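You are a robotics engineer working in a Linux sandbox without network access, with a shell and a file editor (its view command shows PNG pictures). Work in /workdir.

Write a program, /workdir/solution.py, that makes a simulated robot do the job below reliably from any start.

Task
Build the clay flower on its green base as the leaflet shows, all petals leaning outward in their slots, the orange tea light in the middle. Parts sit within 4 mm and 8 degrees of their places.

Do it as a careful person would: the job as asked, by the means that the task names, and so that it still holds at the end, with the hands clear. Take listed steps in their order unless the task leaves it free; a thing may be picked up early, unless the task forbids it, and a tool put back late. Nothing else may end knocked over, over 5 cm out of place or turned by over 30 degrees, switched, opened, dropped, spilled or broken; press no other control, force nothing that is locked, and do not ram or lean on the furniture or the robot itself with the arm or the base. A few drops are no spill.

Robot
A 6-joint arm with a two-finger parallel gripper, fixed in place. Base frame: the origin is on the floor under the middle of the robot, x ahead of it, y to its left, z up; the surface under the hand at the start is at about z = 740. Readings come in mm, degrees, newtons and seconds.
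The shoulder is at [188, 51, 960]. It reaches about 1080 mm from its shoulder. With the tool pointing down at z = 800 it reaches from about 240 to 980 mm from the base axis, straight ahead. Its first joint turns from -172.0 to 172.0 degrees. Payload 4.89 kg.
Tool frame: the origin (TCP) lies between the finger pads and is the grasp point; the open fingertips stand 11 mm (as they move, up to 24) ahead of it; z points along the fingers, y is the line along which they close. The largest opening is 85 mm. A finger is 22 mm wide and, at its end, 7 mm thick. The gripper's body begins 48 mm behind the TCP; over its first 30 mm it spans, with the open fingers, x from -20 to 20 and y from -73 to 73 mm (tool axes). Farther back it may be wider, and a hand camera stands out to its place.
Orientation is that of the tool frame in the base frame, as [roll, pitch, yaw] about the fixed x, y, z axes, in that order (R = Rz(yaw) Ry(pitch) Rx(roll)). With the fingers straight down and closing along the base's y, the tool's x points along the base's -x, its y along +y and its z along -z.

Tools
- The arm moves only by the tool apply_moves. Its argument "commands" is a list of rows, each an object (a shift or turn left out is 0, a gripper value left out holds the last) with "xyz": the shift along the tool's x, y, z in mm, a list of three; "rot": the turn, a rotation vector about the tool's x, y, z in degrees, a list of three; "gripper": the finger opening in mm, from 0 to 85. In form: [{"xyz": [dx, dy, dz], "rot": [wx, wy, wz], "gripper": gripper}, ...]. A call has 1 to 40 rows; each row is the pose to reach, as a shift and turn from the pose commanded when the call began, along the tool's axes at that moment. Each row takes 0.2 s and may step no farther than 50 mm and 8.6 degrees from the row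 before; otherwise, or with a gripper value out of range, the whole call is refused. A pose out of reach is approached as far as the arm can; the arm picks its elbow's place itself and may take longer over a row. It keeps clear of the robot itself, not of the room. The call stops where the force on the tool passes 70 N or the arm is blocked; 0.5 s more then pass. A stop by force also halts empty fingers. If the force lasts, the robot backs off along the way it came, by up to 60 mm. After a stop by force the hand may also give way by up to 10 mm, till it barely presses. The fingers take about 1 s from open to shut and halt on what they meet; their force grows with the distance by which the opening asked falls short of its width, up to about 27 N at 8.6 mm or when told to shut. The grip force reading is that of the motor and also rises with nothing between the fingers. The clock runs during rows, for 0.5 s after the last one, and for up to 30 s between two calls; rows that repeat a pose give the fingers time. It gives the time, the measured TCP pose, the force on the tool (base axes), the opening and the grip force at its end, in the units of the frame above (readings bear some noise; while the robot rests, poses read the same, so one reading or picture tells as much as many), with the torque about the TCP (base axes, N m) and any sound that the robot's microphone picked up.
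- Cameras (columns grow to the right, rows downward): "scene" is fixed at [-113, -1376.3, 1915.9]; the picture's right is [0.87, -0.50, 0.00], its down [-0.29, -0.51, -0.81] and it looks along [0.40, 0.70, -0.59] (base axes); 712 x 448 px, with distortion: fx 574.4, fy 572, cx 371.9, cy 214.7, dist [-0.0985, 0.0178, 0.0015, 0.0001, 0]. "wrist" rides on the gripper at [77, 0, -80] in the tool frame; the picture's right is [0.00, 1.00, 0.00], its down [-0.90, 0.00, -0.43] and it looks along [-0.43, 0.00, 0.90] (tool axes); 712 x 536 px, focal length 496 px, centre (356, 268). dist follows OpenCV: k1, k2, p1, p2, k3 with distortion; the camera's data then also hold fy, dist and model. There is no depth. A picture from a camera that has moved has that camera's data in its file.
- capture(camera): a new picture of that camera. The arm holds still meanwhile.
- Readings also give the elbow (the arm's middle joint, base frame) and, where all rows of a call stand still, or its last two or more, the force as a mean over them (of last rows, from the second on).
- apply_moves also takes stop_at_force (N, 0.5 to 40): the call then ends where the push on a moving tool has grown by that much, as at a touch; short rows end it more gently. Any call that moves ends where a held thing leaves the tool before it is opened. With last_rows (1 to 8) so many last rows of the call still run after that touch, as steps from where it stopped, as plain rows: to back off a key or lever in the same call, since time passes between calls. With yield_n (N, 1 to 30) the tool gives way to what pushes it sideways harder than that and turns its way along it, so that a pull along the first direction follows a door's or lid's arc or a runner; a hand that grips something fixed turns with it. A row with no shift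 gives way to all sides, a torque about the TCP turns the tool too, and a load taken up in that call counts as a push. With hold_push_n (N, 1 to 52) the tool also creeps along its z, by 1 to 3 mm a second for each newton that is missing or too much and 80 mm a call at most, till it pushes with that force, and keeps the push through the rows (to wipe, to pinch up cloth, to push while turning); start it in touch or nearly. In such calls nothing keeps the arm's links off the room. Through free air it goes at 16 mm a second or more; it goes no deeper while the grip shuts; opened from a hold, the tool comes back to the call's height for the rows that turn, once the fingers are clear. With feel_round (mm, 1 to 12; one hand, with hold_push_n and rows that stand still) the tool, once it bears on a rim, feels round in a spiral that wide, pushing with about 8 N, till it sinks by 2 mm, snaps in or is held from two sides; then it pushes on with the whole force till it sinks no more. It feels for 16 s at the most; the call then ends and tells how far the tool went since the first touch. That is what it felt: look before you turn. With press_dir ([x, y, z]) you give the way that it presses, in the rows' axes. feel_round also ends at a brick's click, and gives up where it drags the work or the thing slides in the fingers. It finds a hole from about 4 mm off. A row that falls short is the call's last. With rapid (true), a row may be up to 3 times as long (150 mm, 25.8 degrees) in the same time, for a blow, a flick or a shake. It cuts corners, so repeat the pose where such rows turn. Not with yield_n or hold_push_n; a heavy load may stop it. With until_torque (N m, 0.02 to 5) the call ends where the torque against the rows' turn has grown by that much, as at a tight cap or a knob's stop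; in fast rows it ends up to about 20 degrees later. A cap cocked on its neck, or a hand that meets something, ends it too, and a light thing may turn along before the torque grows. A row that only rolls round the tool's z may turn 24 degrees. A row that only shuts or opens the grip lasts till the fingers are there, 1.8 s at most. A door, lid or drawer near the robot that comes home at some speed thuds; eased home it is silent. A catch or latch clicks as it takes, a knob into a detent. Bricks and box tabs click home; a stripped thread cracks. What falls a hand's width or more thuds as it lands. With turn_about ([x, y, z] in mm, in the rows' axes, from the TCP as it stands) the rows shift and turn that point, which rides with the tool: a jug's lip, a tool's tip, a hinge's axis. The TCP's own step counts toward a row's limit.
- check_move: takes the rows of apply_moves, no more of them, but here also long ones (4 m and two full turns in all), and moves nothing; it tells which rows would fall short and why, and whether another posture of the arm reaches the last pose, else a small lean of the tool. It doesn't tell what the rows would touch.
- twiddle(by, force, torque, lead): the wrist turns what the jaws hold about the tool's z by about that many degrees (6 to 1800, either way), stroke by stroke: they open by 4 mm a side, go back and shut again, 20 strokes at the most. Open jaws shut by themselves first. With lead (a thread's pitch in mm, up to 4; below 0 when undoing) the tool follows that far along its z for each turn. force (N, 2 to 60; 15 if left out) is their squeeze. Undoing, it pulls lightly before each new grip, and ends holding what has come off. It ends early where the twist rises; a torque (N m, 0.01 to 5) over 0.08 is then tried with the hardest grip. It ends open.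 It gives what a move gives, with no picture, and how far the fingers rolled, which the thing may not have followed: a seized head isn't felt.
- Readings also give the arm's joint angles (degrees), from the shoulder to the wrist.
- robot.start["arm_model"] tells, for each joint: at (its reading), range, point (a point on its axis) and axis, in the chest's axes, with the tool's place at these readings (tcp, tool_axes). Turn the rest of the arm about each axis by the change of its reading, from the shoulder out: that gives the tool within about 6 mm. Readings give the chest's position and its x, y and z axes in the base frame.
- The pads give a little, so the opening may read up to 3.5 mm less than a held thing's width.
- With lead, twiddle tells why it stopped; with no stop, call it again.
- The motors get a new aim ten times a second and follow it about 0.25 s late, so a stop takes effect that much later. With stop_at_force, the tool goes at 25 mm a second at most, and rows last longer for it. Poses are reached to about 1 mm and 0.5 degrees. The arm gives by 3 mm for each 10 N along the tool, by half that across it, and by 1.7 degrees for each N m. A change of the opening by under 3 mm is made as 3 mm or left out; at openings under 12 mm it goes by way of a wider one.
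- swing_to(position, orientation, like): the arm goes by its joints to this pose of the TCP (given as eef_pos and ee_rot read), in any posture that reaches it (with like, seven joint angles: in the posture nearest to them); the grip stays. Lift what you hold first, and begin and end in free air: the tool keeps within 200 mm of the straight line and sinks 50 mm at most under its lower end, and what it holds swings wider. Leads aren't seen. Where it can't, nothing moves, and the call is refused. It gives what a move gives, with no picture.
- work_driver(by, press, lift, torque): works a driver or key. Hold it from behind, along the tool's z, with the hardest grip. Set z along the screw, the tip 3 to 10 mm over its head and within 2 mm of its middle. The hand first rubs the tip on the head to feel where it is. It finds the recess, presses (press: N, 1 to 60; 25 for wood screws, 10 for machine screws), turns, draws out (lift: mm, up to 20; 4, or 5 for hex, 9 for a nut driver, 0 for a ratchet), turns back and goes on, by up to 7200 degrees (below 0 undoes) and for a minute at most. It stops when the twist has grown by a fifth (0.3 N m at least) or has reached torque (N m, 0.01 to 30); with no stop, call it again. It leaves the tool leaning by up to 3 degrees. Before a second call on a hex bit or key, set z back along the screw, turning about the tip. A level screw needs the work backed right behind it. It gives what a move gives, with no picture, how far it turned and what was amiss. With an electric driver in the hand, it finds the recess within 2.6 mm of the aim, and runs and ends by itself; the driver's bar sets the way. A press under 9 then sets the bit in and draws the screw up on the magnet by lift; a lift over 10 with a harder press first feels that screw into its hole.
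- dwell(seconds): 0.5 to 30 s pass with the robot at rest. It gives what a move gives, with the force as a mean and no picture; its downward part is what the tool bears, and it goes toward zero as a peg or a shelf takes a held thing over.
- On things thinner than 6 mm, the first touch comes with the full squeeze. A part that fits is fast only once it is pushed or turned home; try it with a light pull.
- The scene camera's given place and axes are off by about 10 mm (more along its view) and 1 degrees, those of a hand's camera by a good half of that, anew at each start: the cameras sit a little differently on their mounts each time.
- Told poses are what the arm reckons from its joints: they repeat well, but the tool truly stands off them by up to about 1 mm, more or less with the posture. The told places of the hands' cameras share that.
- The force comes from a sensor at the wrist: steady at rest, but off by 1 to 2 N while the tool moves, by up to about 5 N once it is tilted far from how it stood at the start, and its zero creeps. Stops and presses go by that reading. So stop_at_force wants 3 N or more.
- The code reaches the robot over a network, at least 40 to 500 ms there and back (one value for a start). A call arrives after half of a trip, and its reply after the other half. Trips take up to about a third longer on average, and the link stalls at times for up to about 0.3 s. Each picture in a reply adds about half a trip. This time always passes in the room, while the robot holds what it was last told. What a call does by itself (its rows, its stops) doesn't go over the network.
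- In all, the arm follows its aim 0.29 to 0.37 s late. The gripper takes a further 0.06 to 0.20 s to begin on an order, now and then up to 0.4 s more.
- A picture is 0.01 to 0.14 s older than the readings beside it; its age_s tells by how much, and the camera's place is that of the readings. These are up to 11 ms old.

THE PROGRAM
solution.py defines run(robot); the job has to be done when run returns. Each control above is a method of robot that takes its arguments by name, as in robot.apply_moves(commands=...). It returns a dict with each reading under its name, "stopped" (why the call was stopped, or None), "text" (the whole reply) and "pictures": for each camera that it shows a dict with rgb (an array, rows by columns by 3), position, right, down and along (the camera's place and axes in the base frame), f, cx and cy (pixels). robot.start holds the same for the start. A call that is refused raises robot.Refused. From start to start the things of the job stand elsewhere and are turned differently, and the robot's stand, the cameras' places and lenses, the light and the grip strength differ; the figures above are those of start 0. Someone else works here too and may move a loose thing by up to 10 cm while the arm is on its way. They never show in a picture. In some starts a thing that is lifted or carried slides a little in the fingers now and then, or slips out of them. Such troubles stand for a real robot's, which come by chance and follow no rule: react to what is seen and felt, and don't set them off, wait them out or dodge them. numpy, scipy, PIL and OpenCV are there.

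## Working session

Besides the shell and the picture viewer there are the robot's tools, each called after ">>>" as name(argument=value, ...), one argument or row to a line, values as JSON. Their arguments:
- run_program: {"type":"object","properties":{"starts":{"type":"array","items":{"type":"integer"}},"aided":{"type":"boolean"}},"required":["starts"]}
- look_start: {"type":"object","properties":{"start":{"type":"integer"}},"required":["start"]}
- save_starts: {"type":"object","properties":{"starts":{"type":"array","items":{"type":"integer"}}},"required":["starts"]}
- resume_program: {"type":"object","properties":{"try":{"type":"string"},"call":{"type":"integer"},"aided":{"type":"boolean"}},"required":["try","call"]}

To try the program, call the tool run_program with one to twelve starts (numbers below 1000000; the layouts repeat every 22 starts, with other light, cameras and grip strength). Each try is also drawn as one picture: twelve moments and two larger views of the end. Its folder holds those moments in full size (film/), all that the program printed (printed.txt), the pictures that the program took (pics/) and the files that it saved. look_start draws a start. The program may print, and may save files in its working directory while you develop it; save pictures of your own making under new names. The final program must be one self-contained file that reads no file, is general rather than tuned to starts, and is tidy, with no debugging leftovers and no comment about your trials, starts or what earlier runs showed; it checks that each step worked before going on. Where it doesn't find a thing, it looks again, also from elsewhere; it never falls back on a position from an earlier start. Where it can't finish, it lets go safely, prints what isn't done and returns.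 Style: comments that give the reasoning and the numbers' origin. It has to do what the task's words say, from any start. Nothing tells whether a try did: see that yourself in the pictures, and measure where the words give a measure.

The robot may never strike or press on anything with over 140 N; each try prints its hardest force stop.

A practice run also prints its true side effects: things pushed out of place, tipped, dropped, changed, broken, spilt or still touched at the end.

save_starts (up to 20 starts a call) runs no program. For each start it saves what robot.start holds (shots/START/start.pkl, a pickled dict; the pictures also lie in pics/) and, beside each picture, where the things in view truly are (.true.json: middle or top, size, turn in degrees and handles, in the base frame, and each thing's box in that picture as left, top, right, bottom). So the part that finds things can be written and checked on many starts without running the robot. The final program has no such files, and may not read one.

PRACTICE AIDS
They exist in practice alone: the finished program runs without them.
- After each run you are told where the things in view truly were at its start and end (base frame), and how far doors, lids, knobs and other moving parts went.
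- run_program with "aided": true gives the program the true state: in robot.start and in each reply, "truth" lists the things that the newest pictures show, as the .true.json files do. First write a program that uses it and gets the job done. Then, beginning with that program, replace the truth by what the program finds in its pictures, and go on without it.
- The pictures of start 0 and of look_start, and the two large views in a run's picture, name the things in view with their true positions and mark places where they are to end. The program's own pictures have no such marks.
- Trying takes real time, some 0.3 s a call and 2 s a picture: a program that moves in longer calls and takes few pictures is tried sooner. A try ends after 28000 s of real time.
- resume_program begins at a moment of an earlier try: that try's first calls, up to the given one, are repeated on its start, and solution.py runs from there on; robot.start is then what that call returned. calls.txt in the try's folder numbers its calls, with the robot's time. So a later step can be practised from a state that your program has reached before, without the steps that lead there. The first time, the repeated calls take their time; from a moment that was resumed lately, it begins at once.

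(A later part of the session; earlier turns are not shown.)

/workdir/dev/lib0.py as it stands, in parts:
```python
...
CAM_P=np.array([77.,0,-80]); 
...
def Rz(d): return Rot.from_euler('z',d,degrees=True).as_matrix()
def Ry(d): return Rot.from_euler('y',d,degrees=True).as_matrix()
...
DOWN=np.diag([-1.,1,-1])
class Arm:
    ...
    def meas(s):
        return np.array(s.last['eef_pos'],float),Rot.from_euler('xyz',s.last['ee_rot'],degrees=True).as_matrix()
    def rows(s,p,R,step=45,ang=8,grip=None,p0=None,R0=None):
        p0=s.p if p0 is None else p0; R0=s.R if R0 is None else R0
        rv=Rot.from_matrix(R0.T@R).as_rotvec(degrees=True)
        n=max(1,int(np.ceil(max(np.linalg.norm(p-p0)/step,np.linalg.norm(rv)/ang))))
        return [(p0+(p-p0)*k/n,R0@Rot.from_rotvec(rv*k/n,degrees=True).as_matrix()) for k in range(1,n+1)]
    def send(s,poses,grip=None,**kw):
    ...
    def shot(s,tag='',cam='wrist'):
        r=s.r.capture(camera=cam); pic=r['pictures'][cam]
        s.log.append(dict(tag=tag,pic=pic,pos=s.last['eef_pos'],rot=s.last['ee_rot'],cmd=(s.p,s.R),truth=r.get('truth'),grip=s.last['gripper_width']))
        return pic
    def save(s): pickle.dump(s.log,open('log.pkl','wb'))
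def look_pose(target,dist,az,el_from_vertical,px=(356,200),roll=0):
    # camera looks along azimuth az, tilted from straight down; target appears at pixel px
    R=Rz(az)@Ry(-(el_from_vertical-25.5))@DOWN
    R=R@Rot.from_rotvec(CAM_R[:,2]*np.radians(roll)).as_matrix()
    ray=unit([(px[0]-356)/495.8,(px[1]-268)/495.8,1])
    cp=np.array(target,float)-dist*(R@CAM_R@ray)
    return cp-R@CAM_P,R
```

View /workdir/tmp/a.png

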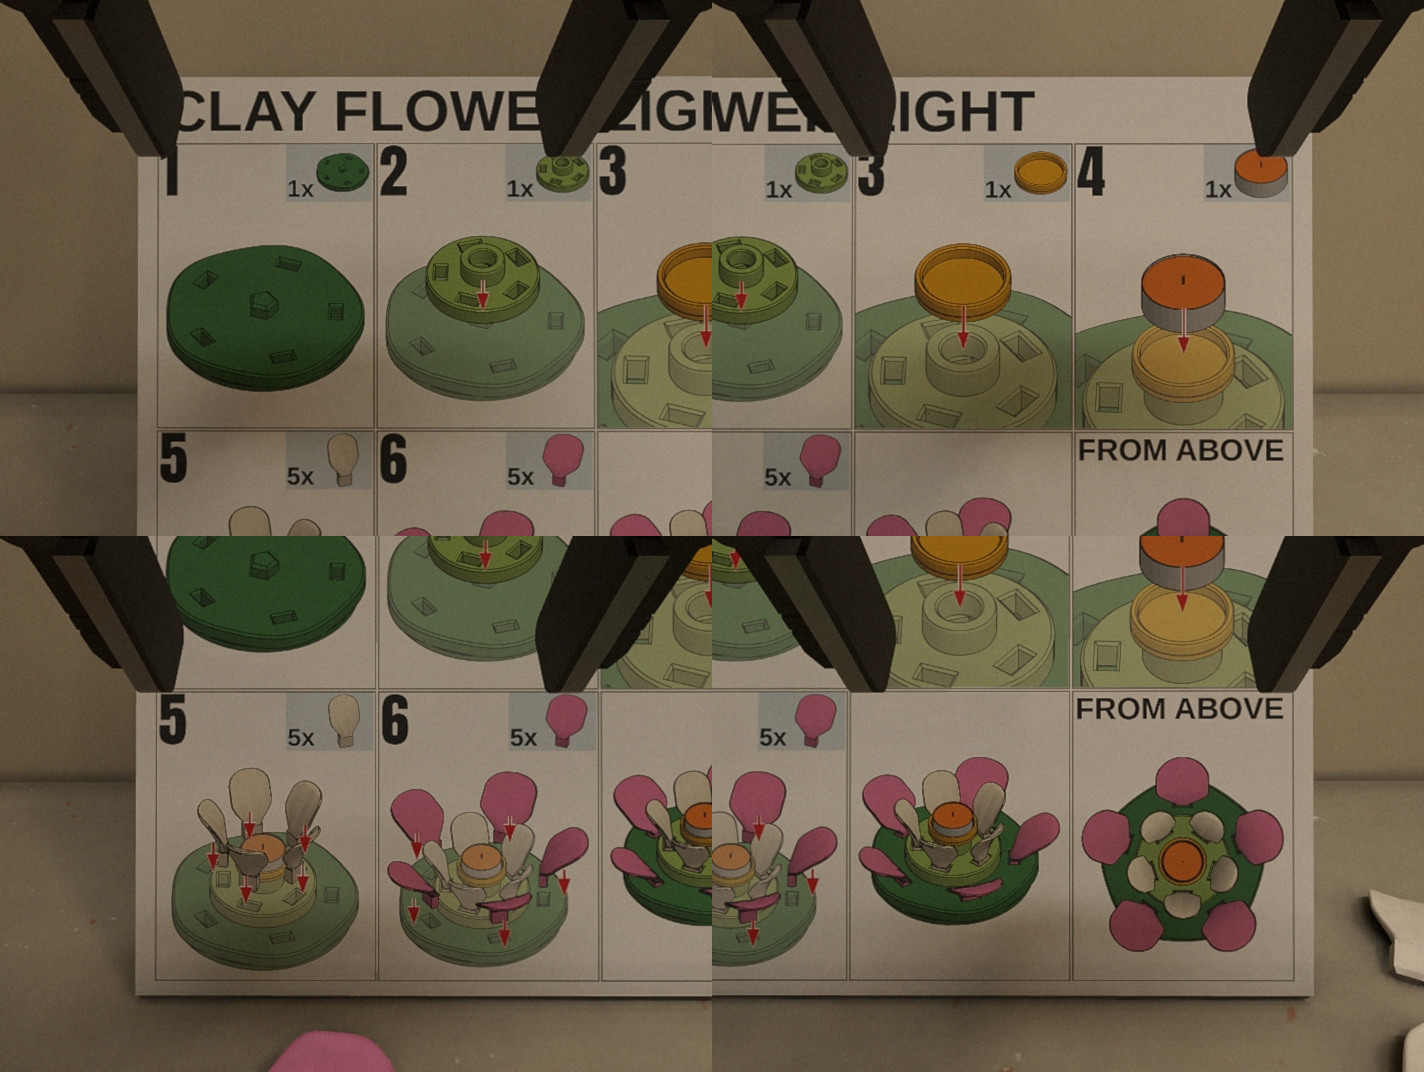

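View /workdir/tmp/b.png

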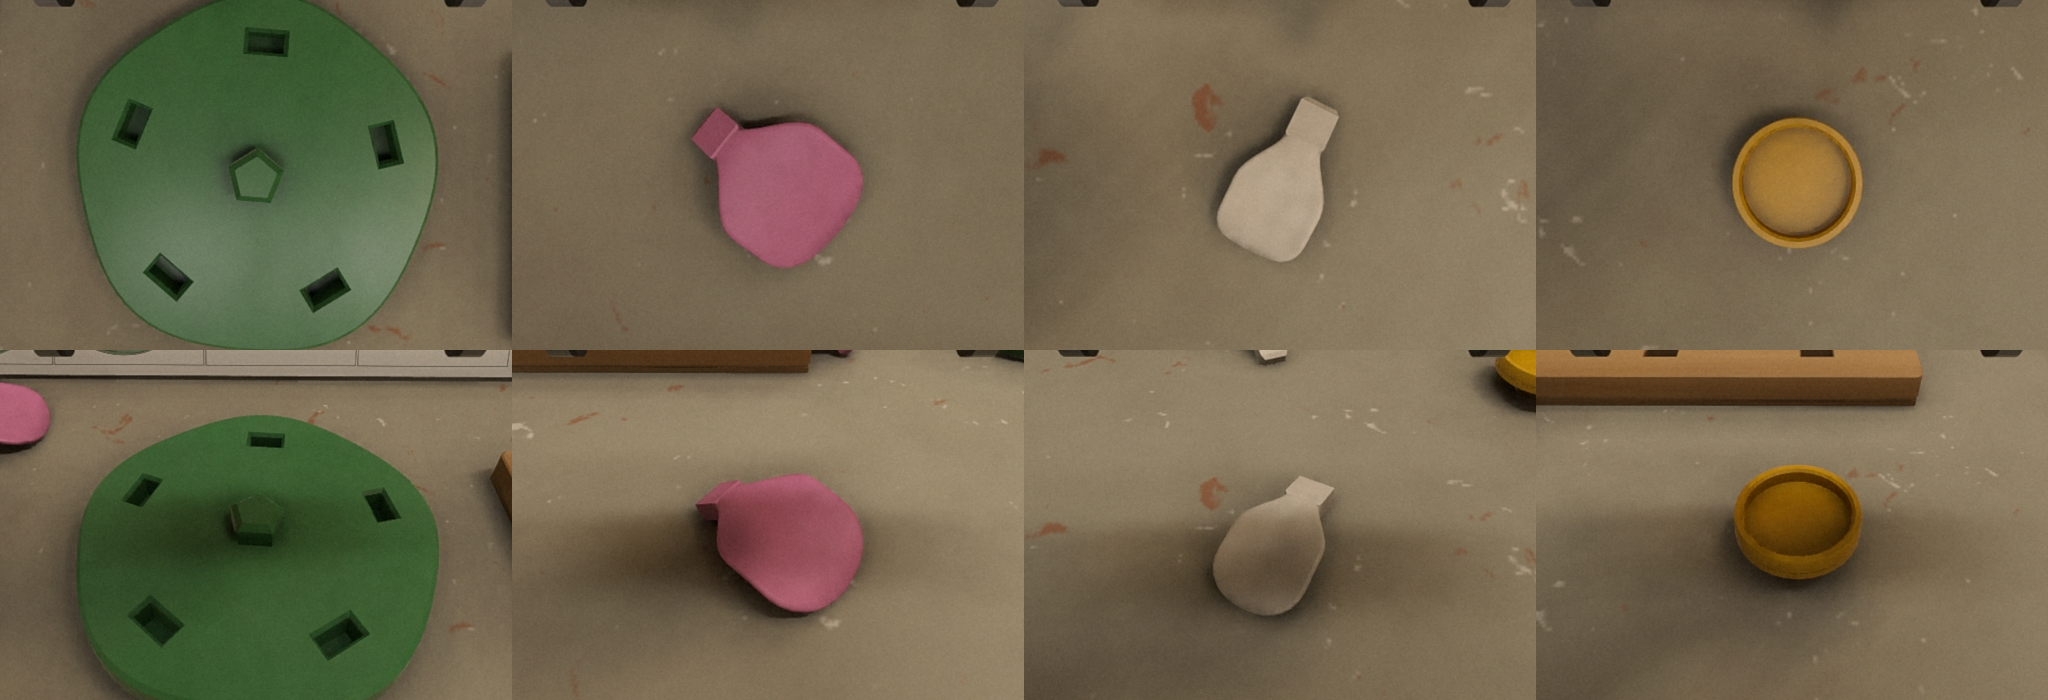

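```bash
cd /workdir; cat >> dev/lib0.py <<'E'
def ik(p,R):
    W=np.asarray(p,float)-242*R[:,2]-[60,0,960]
    r=np.hypot(W[0],W[1])
    if r<150: return None
    q1=np.degrees(np.arctan2(W[1],W[0])-np.arcsin(134/r))
    M=Rz(-q1)@R@DOWN
    ph,be,ga=Rot.from_matrix(M).as_euler('YXZ',degrees=True)
    x=np.sqrt(r*r-134**2)-100*np.cos(np.radians(ph)); z=W[2]+100*np.sin(np.radians(ph))
    c=(x*x+z*z-425**2-392.2**2)/(2*425*392.2)
    if abs(c)>1: return None
    q4=np.degrees(np.arccos(c))
    q2=np.degrees(np.arctan2(x,z)-np.arctan2(392.2*np.sin(np.radians(q4)),425+392.2*c))
    return np.array([q1,q2,q4,q2+q4-ph,90-be,-ga]),z+960
def tool_R(az,tilt):
    return Rz(az)@Ry(-tilt)@DOWN
def az_tilt(R):
    # yaw of the closing axis and pitch about it
    az=np.degrees(np.arctan2(-R[0,1],R[1,1])); M=Rz(-az)@R@DOWN
    return az,np.degrees(np.arctan2(-M[0,2],M[0,0]))
def goto_via(a,p,R,zs=950,grip=None):
    # up, across (yaw by joint-friendly way), down
    az0,t0=az_tilt(a.R); az1,t1=az_tilt(R)
    q0=ik(a.p,a.R)[0]; q1=ik(p,R)[0]
    want=(q1[0]-q1[5])-(q0[0]-q0[5]); d=(az1-az0-want+180)%360-180+want
    pa=a.p.copy(); pa[2]=max(zs,pa[2]); pb=np.array(p,float); pb[2]=max(zs,pb[2])
    poses=a.rows(pa,a.R)
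    n=int(max(np.linalg.norm(pb-pa)/40,np.hypot(d,t1-t0)/8))+1
    poses+=[(pa+(pb-pa)*k/n,tool_R(az0+d*k/n,t0+(t1-t0)*k/n)) for k in range(1,n+1)]
    poses+=a.rows(np.array(p,float),R,p0=pb,R0=R,step=35)
    return a.send(poses,grip)
E
cat > dev/e2.py <<'E'
def run(robot):
    a=Arm(robot)
    T=robot.start['truth']
    def near(name,xy): return min([t for t in T if name in t['name']],key=lambda t:np.hypot(t['centre'][0]-xy[0],t['centre'][1]-xy[1]))
    jobs=[('large',near('large clay',(477,87)),[(0,0),(180+30,0)]+[(z,e) for z in (-129,-84,-39,6,51,96,141) for e in (40,)]+[(z,70) for z in (-129,-84,-39,6,51,96)]),
          ('small',near('small clay',(402,-276)),[(0,0),(120,0)]+[(z,e) for z in (-161,-116,-71,-26,19,64,109) for e in (40,)]+[(z,70) for z in (-161,-116,-71,-26,19,64)])]
    for tag,t,views in jobs:
        c=np.array(t['centre']); c[2]=750
        for az,el in views:
            p,R=look_pose(c,150 if el<60 else 175,az,el,px=(356,215))
            s=ik(p,R)
            if s is None or abs(s[0][5])>170 or s[1]<850 or s[0][2]>150: print('skip',tag,az,el,s); continue
            ok=goto_via(a,p,R,zs=880); print(tag,az,el,ok,s[0].round(1),a.last['joint angles'],p.round())
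            a.shot((tag,az,el))
    a.save()
E
cat dev/lib0.py dev/e2.py > solution.py; python3 - <<'E'
exec(open('/workdir/dev/lib0.py').read())
print(ik([332.8,-320.2,1074.4],DOWN))
print(ik([841.8,-158.5,1021.4],Rot.from_euler('xyz',[179.8,34.5,179.8],degrees=True).as_matrix()))
print(az_tilt(tool_R(130,40)))
for az,el in [(0,0),(0,40),(0,70)]:
    p,R=look_pose([477,87,750],150 if el<60 else 175,az,el,px=(356,215)); print(p,p+R@CAM_P,ik(p,R))
E
```

```text
(array([-68.14553851, -12.08389578, 110.76297032,  98.67907454,
        90.        , -68.14553851]), np.float64(1316.4))
(array([-25.48481316,  29.34816448,  85.09494331, 146.22659933,
        75.81360527, -21.28895953]), np.float64(1168.1662329382946))
(np.float64(130.0), np.float64(40.0))
[528.00203276  87.         793.79406092] [492.94385361  87.         899.15023812] (array([ -4.74156657,  27.86841438, 107.8032731 , 110.24792892,
        92.03939845,  -4.28147785]), np.float64(1055.1506675421485))
[487.91954405  87.         816.33167174] [393.34177541  87.         874.50422266] (array([ -7.4672701 ,  11.0768403 , 142.52305503, 167.9820458 ,
        88.13530407,  -7.23197887]), np.float64(1025.7845877693878))
[430.84039016  87.         823.90380272] [319.84736444  87.         826.99382531] (array([-14.298152  ,  42.75475918, 165.7937521 , 252.14760399,
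        80.03177547, -10.30277097]), np.float64(927.5496037914631))
```

>>> run_program(
  starts=[0],
  aided=true,
)

```text
start 0: the program ran to its end; ended at 86 s after 48 calls; force stops 0; side effects: none; picture: runs/005_start0/film.png
truly, at the start (base frame, mm): clay flower base middle [678.0, -95.0, 756.0], turned 122.0 degrees; clay petal ring middle [322.0, 12.0, 755.0], turned 112.0 degrees; clay candle seat middle [506.0, -411.0, 751.0], turned 147.0 degrees; orange tea light middle [486.0, -71.0, 747.0], turned -178.0 degrees; large clay petal middle [521.0, 373.0, 743.0], turned -50.0 degrees; large clay petal middle [627.0, 70.0, 754.0], turned -15.0 degrees; large clay petal middle [804.0, 331.0, 743.0], turned 99.0 degrees; large clay petal middle [477.0, 87.0, 743.0], turned 141.0 degrees; large clay petal middle [768.0, 67.0, 743.0], turned -175.0 degrees; small clay petal middle [860.0, -334.0, 744.0], turned -116.0 degrees; small clay petal middle [778.0, -299.0, 744.0], turned -151.0 degrees; small clay petal middle [560.0, -259.0, 744.0], turned -68.0 degrees; small clay petal middle [658.0, -600.0, 744.0], turned -163.0 degrees; small clay petal middle [402.0, -276.0, 744.0], turned 64.0 degrees
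truly, at the end (base frame, mm): clay flower base middle [678.0, -95.0, 756.0], turned 122.0 degrees; clay petal ring middle [322.0, 12.0, 755.0], turned 112.0 degrees; clay candle seat middle [506.0, -411.0, 751.0], turned 147.0 degrees; orange tea light middle [486.0, -71.0, 747.0], turned -178.0 degrees; large clay petal middle [521.0, 373.0, 743.0], turned -50.0 degrees; large clay petal middle [627.0, 70.0, 754.0], turned -15.0 degrees; large clay petal middle [804.0, 331.0, 743.0], turned 99.0 degrees; large clay petal middle [768.0, 67.0, 743.0], turned -175.0 degrees; small clay petal middle [860.0, -334.0, 744.0], turned -116.0 degrees; small clay petal middle [778.0, -299.0, 744.0], turned -151.0 degrees; small clay petal middle [560.0, -259.0, 744.0], turned -68.0 degrees; small clay petal middle [658.0, -600.0, 744.0], turned -163.0 degrees; small clay petal middle [402.0, -276.0, 744.0], turned 64.0 degrees; small petal drying board middle [663.0, -348.0, 750.0], turned -90.0 degrees
4.8  13.1 139.3 166.3  94.   15.7] [-54.7, 12.9, 0.0, 139.3, 166.1, 94.0, 15.9] [ 406. -286.  816.]
small -26 40 True [-60.6  11.7 140.4 164.1  81.8 -33.7] [-60.5, 11.5, 0.0, 140.5, 164.1, 81.9, -33.6] [ 412. -281.  816.]
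small 19 40 True [-63.5  11.  136.3 149.2  75.6 -82.3] [-63.5, 10.8, 0.0, 136.4, 149.3, 75.7, -82.4] [ 412. -272.  816.]
small 64 40 True [ -62.2   12.6  129.4  133.3   78.3 -127.1] [-62.2, 12.5, 0.0, 129.5, 133.3, 78.4, -127.1] [ 407. -266.  816.]
small 109 40 True [ -58.2   14.8  124.1  124.8   86.8 -167.6] [-58.1, 14.8, 0.0, 124.1, 124.7, 87.0, -167.4] [ 398. -266.  816.]
small -161 70 True [-33.9  29.5 106.5 105.4 124.  136.7] [-33.8, 29.5, 0.0, 106.6, 105.5, 124.1, 136.7] [ 446. -261.  824.]
small -116 70 True [-28.2  22.9 133.3 158.3 134.5  86.9] [-28.0, 22.9, 0.0, 133.2, 158.0, 134.8, 87.5] [ 422. -235.  824.]
skip small -71 70 (array([-43.30277045,  32.33284919, 155.81986113, 229.17910927,
       109.01296432,  20.52694858]), np.float64(930.8697423477826))
skip small -26 70 (array([-85.68806544,  29.74969295, 166.30268837, 222.43262645,
        52.76480621, -50.65944525]), np.float64(952.0777791581338))
STOP t: 84.0
eef_pos: [390.7, -261.6, 880.8]
ee_rot: [-179.8, 44.7, 131.0]
force: [-0.4, -1.2, 2.0]
ft_torque: [0.27, 0.07, 0.1]
gripper_width: 85.3
grip_force: 0.0
joint angles: [-62.6, 13.8, 0.0, 159.6, 217.3, 80.6, -9.8]
elbow: [113.0, -86.8, 1373.0]
out of reach, approached as far as the arm can: row 11 (row 11: the arm would meet the robot's body; short by 3.0 mm and 4.0 degrees)
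joints allow a turn about the tool's z of: [180.0, -160.0]
chest position: [-0.1, -0.1, 960.0]
chest axes: [[1.0, -0.0001, 0.0], [0.0001, 1.0, 0.0], [0.0, 0.0, 1.0]]
small 19 70 False [ -89.3   10.6  143.1  136.5   48.3 -114.9] [-62.6, 13.8, 0.0, 159.6, 217.3, 80.6, -9.8] [ 358. -291.  824.]
STOP t: 85.4
eef_pos: [390.7, -261.8, 880.7]
ee_rot: [-179.8, 44.7, 130.9]
force: [-0.5, -0.9, 2.1]
ft_torque: [0.25, 0.06, 0.1]
gripper_width: 85.3
grip_force: 0.1
joint angles: [-62.6, 13.8, 0.0, 159.5, 217.3, 80.7, -9.7]
elbow: [113.0, -86.8, 1373.0]
out of reach, approached as far as the arm can: row 2 (row 2: the arm would meet the robot's body; short by 4.0 mm and 8.0 degrees)
joints allow a turn about the tool's z of: [180.0, -160.0]
chest position: [-0.1, -0.1, 960.0]
chest axes: [[1.0, 0.0, 0.0], [0.0, 1.0, 0.0], [0.0, 0.0, 1.0]]
small 64 70 False [ -76.8   23.9  114.1  100.7   63.7 -149.9] [-62.6, 13.8, 0.0, 159.5, 217.3, 80.7, -9.7] [ 382. -317.  824.]
```

```bash
cd /workdir; python3 - <<'E'
import pickle,cv2,numpy as np
L=pickle.load(open('runs/005_start0/log.pkl','rb'))
ims=[]
for l in L:
    im=np.ascontiguousarray(l['pic']['rgb'][::-1,::-1,::-1][200:440,226:486]); im=cv2.convertScaleAbs(im,alpha=1.3); cv2.putText(im,str(l['tag']),(2,15),0,.5,(0,255,255)); ims.append(im)
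while len(ims)%6: ims.append(ims[0]*0)
cv2.imwrite('tmp/a.png',np.vstack([np.hstack(ims[i:i+6]) for i in range(0,len(ims),6)]))
E
```

```text
(no output)
```

View /workdir/tmp/a.png

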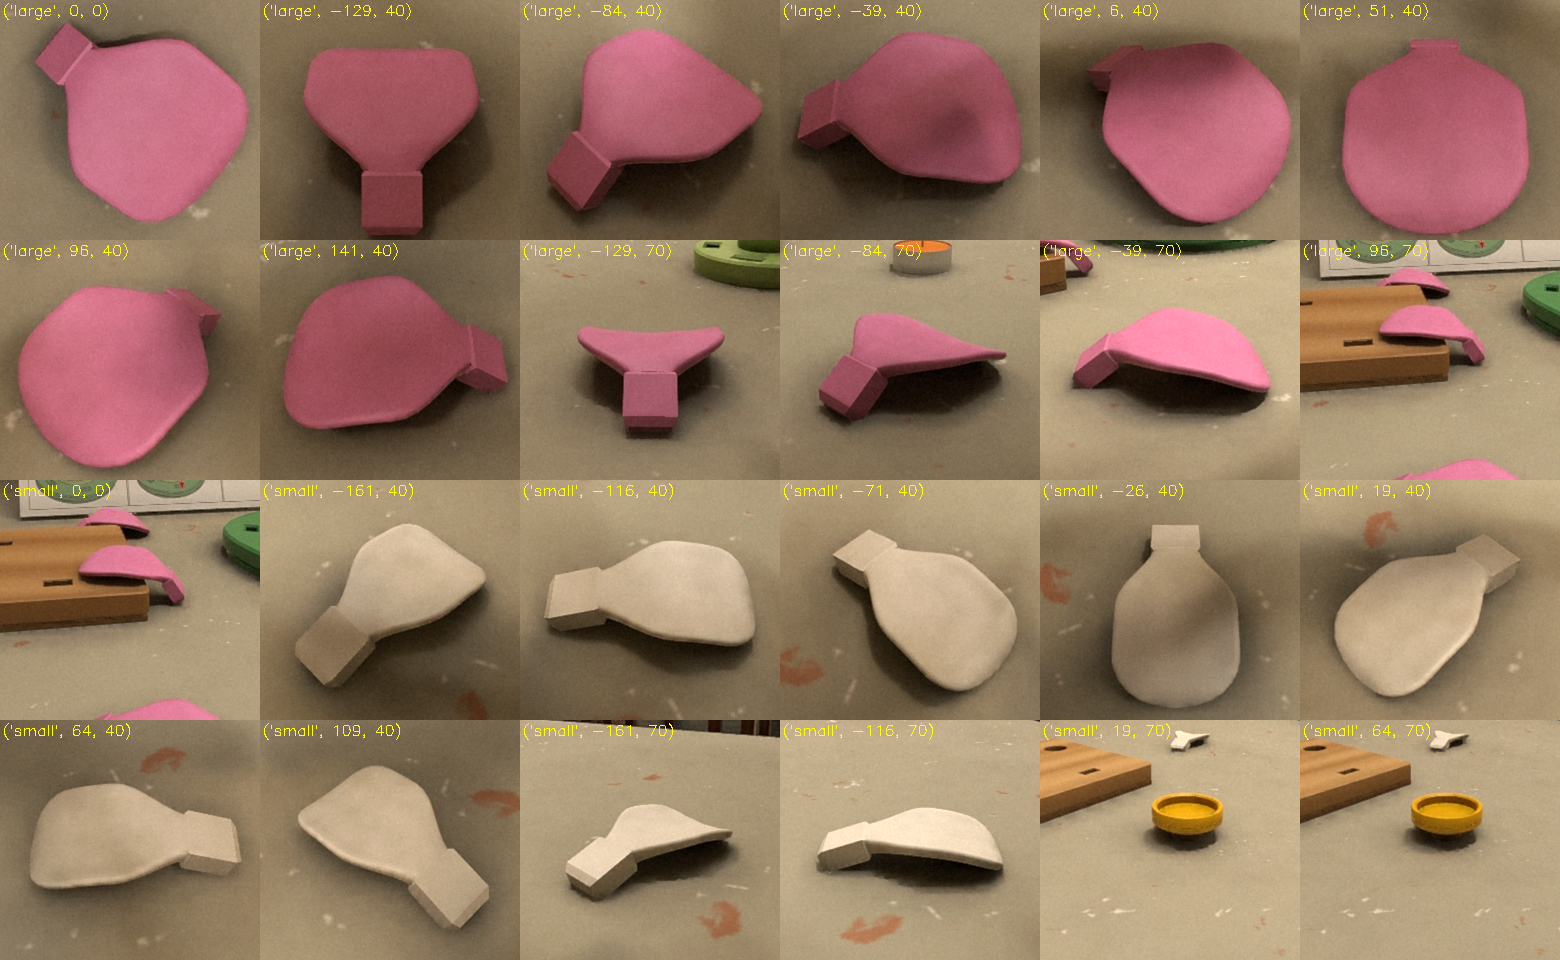

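View /workdir/runs/005_start0/film.png

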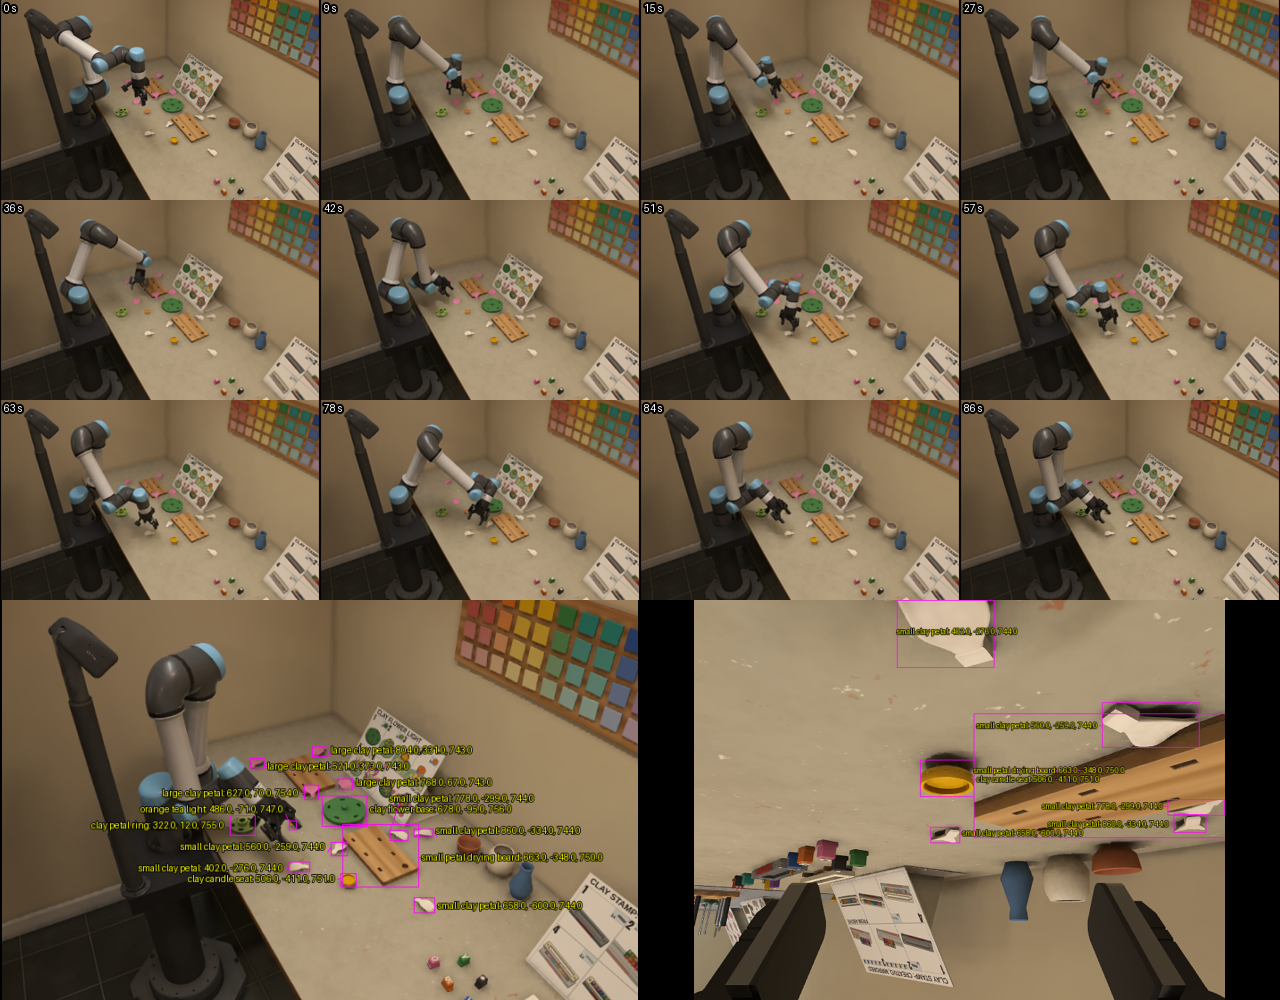

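```bash
cd /workdir; cat > dev/e3.py <<'E'
def run(robot):
    a=Arm(robot)
    T=robot.start['truth']
    def one(name): return [t for t in T if name in t['name']][0]
    sc=robot.start['pictures']['scene']
    c=sc['position']+sc['along']*430
    az=np.degrees(np.arctan2(sc['along'][1],sc['along'][0])); el=np.degrees(np.arcsin(-sc['along'][2]))
    print(c,az,el)
    for roll,g in [(0,85),(0,40),(90,40),(180,10)]:
        R=tool_R(az,-el)@Rz(roll)
        p=c+R[:,2]*70
        print(ik(p,R))
        try:
            r=robot.swing_to(position=p.tolist(),orientation=Rot.from_matrix(R).as_euler('xyz',degrees=True).tolist(),like=np.insert(ik(p,R)[0],2,0).tolist())
        except Exception as e:
            print(e); continue
        a.last=r; a.p,a.R=a.meas(); print(r['text'])
        a.send([(a.p,a.R)]*6,grip=g); a.shot(('hand',roll,g),'scene'); a.shot(('handw',roll,g))
    s=robot.start
    r=robot.swing_to(position=s['eef_pos'],orientation=s['ee_rot'],like=s['joint angles']); a.last=r; a.p,a.R=a.meas(); a.send([(a.p,a.R)]*6,grip=85)
    jobs=[('ring',one('ring'),160,[(80,0),(200,10),(-30,10),(80,35),(20,45),(140,45),(30,72)]),
          ('light',one('tea'),150,[(70,0),(10,45),(130,45),(10,72)]),
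          ('seat',one('seat'),150,[(40,0),(-20,45),(100,45),(-40,72),(110,76)]),
          ('base',one('base'),215,[(70,0),(190,10),(-40,10),(70,35),(0,45),(130,45),(40,70)])]
    for tag,t,dist,views in jobs:
        c=np.array(t['centre']); c[2]=752
        for az,el in views:
            p,R=look_pose(c,dist if el<60 else dist+40,az,el,px=(356,215))
            s=ik(p,R)
            if s is None or abs(s[0][5])>170 or s[1]<880 or s[0][2]>150: print('skip',tag,az,el,s); continue
            ok=goto_via(a,p,R,zs=890); print(tag,az,el,ok)
            a.shot((tag,az,el))
    a.save()
E
cat dev/lib0.py dev/e3.py > solution.py; python3 - <<'E'
import pickle,json
d=pickle.load(open('/workdir/shots/4/start.pkl','rb'))
print({k:v for k,v in d['pictures']['scene'].items() if k!='rgb'})
print([(t['name'],t['centre']) for t in json.load(open('/workdir/shots/4/pics/000_scene.true.json'))['things'][:4]])
E
```

```text
{'position': array([ 602.6, -255.4, 1466.5]), 'right': array([0.9803, 0.1976, 0.    ]), 'down': array([ 0.1221, -0.6058, -0.7862]), 'along': array([-0.1554,  0.7707, -0.618 ]), 'f': 574.4, 'cx': 371.9, 'cy': 214.7, 'fy': 572.0, 'dist': array([-0.0985,  0.0178,  0.0015,  0.0001,  0.    ]), 'model': 'radial', 'age_s': 0.033}
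[('clay flower base', [358.0, 613.0, 756.0]), ('clay petal ring', [155.0, 537.0, 755.0]), ('clay candle seat', [450.0, 261.0, 751.0]), ('orange tea light', [324.0, 477.0, 747.0])]
```

>>> run_program(
  starts=[4],
  aided=true,
)

```text
start 4: the program ran to its end; ended at 144 s after 64 calls; force stops 0; side effects: none; picture: runs/006_start4/film.png
truly, at the start (base frame, mm): clay flower base middle [358.0, 613.0, 756.0], turned -45.0 degrees; clay petal ring middle [155.0, 537.0, 755.0], turned 154.0 degrees; clay candle seat middle [450.0, 261.0, 751.0], turned 64.0 degrees; orange tea light middle [324.0, 477.0, 747.0], turned -36.0 degrees; large clay petal middle [24.0, 633.0, 743.0], turned -124.0 degrees; large clay petal middle [190.0, 714.0, 743.0], turned 48.0 degrees; large clay petal middle [552.0, 671.0, 743.0], turned -132.0 degrees; large clay petal middle [3.0, 764.0, 743.0], turned 79.0 degrees; large clay petal middle [224.0, 820.0, 753.0], turned -21.0 degrees; small clay petal middle [537.0, 297.0, 744.0], turned 164.0 degrees; small clay petal middle [469.0, 429.0, 744.0], turned -145.0 degrees; small clay petal middle [803.0, 359.0, 744.0], turned -167.0 degrees; small clay petal middle [628.0, 588.0, 753.0], turned 143.0 degrees; small clay petal middle [433.0, 761.0, 744.0], turned 102.0 degrees
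truly, at the end (base frame, mm): clay flower base middle [358.0, 613.0, 756.0], turned -45.0 degrees; clay petal ring middle [155.0, 537.0, 755.0], turned 154.0 degrees; clay candle seat middle [450.0, 261.0, 751.0], turned 64.0 degrees; orange tea light middle [324.0, 477.0, 747.0], turned -36.0 degrees; large clay petal middle [24.0, 633.0, 743.0], turned -124.0 degrees; large clay petal middle [190.0, 714.0, 743.0], turned 48.0 degrees; large clay petal middle [552.0, 671.0, 743.0], turned -132.0 degrees; large clay petal middle [224.0, 820.0, 753.0], turned -21.0 degrees; small clay petal middle [537.0, 297.0, 744.0], turned 164.0 degrees; small clay petal middle [469.0, 429.0, 744.0], turned -145.0 degrees; small clay petal middle [803.0, 359.0, 744.0], turned -167.0 degrees; small clay petal middle [628.0, 588.0, 753.0], turned 143.0 degrees; small clay petal middle [433.0, 761.0, 744.0], turned 102.0 degrees; small petal drying board middle [609.0, 471.0, 750.0], turned -45.0 degrees; large petal drying board middle [243.0, 898.0, 750.0], turned -49.0 degrees; flower leaflet middle [606.0, 838.0, 873.0], turned -43.0 degrees
[ 535.778   76.001 1200.76 ] 101.39997291249088 38.170230522879784
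(array([  5.71723346,  -2.34123242, 100.61265181, 102.72222074,
       127.9492177 , -97.21374624]), np.float64(1328.2223290905995))
t: 4.3
eef_pos: [544.4, 33.5, 1146.1]
ee_rot: [-179.7, -38.1, -78.9]
force: [-1.3, 3.5, -0.2]
ft_torque: [-0.38, -0.15, 0.02]
gripper_width: 85.1
grip_force: 0.0
joint angles: [5.7, -2.4, 0.0, 100.6, 102.8, 127.9, -97.1]
elbow: [42.1, 5.1, 1384.9]
chest position: [0.1, -0.1, 959.9]
chest axes: [[1.0, -0.0001, 0.0], [0.0001, 1.0, 0.0], [0.0, 0.0, 1.0]]
(array([  5.71723346,  -2.34123242, 100.61265181, 102.72222074,
       127.9492177 , -97.21374624]), np.float64(1328.2223290905995))
t: 8.1
eef_pos: [544.4, 33.7, 1145.9]
ee_rot: [-179.7, -38.2, -78.9]
force: [-1.4, 3.3, -0.4]
ft_torque: [-0.37, -0.14, 0.04]
gripper_width: 85.1
grip_force: 0.1
joint angles: [5.7, -2.4, 0.0, 100.6, 102.8, 127.9, -97.0]
elbow: [42.1, 5.1, 1384.9]
chest position: [0.1, -0.1, 959.9]
chest axes: [[1.0, 0.0, 0.0], [0.0, 1.0, 0.0], [0.0, 0.0, 1.0]]
(array([  5.71723346,  -2.34123242, 100.61265181, 102.72222074,
       127.9492177 ,  -7.21374624]), np.float64(1328.2223290905995))
t: 14.3
eef_pos: [544.3, 33.7, 1145.6]
ee_rot: [-141.7, 0.1, -168.8]
force: [-0.8, 3.1, 0.0]
ft_torque: [-0.32, -0.09, 0.0]
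gripper_width: 40.3
grip_force: 0.0
joint angles: [5.8, -2.3, 0.0, 100.6, 102.6, 128.1, -6.9]
elbow: [43.0, 4.9, 1384.9]
chest position: [0.1, -0.1, 959.9]
chest axes: [[1.0, 0.0, 0.0], [0.0, 1.0, 0.0], [0.0, 0.0, 1.0]]
(array([  5.71723346,  -2.34123242, 100.61265181, 102.72222074,
       127.9492177 ,  82.78625376]), np.float64(1328.2223290905995))
t: 19.8
eef_pos: [544.4, 33.9, 1145.8]
ee_rot: [179.8, 38.3, 101.2]
force: [-1.0, 3.0, -0.1]
ft_torque: [-0.31, -0.12, 0.02]
gripper_width: 40.3
grip_force: 0.2
joint angles: [5.8, -2.3, 0.0, 100.7, 102.9, 128.1, 83.0]
elbow: [42.0, 4.9, 1385.0]
chest position: [0.1, -0.1, 959.9]
chest axes: [[1.0, 0.0, 0.0], [0.0, 1.0, 0.0], [0.0, 0.0, 1.0]]
ring 80 0 True
ring 200 10 True
ring -30 10 True
ring 80 35 True
ring 20 45 True
ring 140 45 True
ring 30 72 True
light 70 0 True
light 10 45 True
light 130 45 True
light 10 72 True
seat 40 0 True
seat -20 45 True
seat 100 45 True
seat -40 72 True
seat 110 76 True
base 70 0 True
base 190 10 True
base -40 10 True
base 70 35 True
base 0 45 True
base 130 45 True
base 40 70 True
```

```bash
cd /workdir; python3 - <<'E'
import pickle,cv2,numpy as np
L=pickle.load(open('runs/006_start4/log.pkl','rb'))
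ims=[]
for l in L[8:]:
    if l['tag'][0]=='base': im=cv2.resize(l['pic']['rgb'][::-1,::-1,::-1][120:520,139:573],(260,240),interpolation=cv2.INTER_AREA)
    elif l['tag'][0]=='ring': im=cv2.resize(l['pic']['rgb'][::-1,::-1,::-1][170:470,194:519],(260,240),interpolation=cv2.INTER_AREA)
    else: im=np.ascontiguousarray(l['pic']['rgb'][::-1,::-1,::-1][200:440,226:486])
    im=cv2.convertScaleAbs(im,alpha=1.3); cv2.putText(im,str(l['tag']),(2,15),0,.5,(0,255,255)); ims.append(im)
while len(ims)%6: ims.append(ims[0]*0)
cv2.imwrite('tmp/a.png',np.vstack([np.hstack(ims[i:i+6]) for i in range(0,len(ims),6)]))
ims=[]
for l in L[:8:2]:
    p=l['pic']; im=cv2.convertScaleAbs(np.ascontiguousarray(p['rgb'][:,:,::-1]),alpha=2.0)
    from scipy.spatial.transform import Rotation as Rot
    R=Rot.from_euler('xyz',l['rot'],degrees=True).as_matrix(); Rc=np.array([p['right'],p['down'],p['along']])
    K=np.array([[p['f'],0,p['cx']],[0,p['fy'],p['cy']],[0,0,1]])
    for x in range(-120,121,20):
        for z in range(-180,21,20):
            v=[x,0,z] if l['tag'][1]==90 else [0,x,z]
            u=cv2.projectPoints((Rc@(R@v+l['pos']-p['position']))[None],np.zeros(3),np.zeros(3),K,p['dist'])[0].ravel()
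            cv2.circle(im,tuple(int(round(k)) for k in u),1,(0,0,255) if x==0 or z==0 else (0,255,0),-1)
    ims.append(im[:400,150:600])
cv2.imwrite('tmp/b.png',np.hstack(ims))
E
```

```text
(no output)
```

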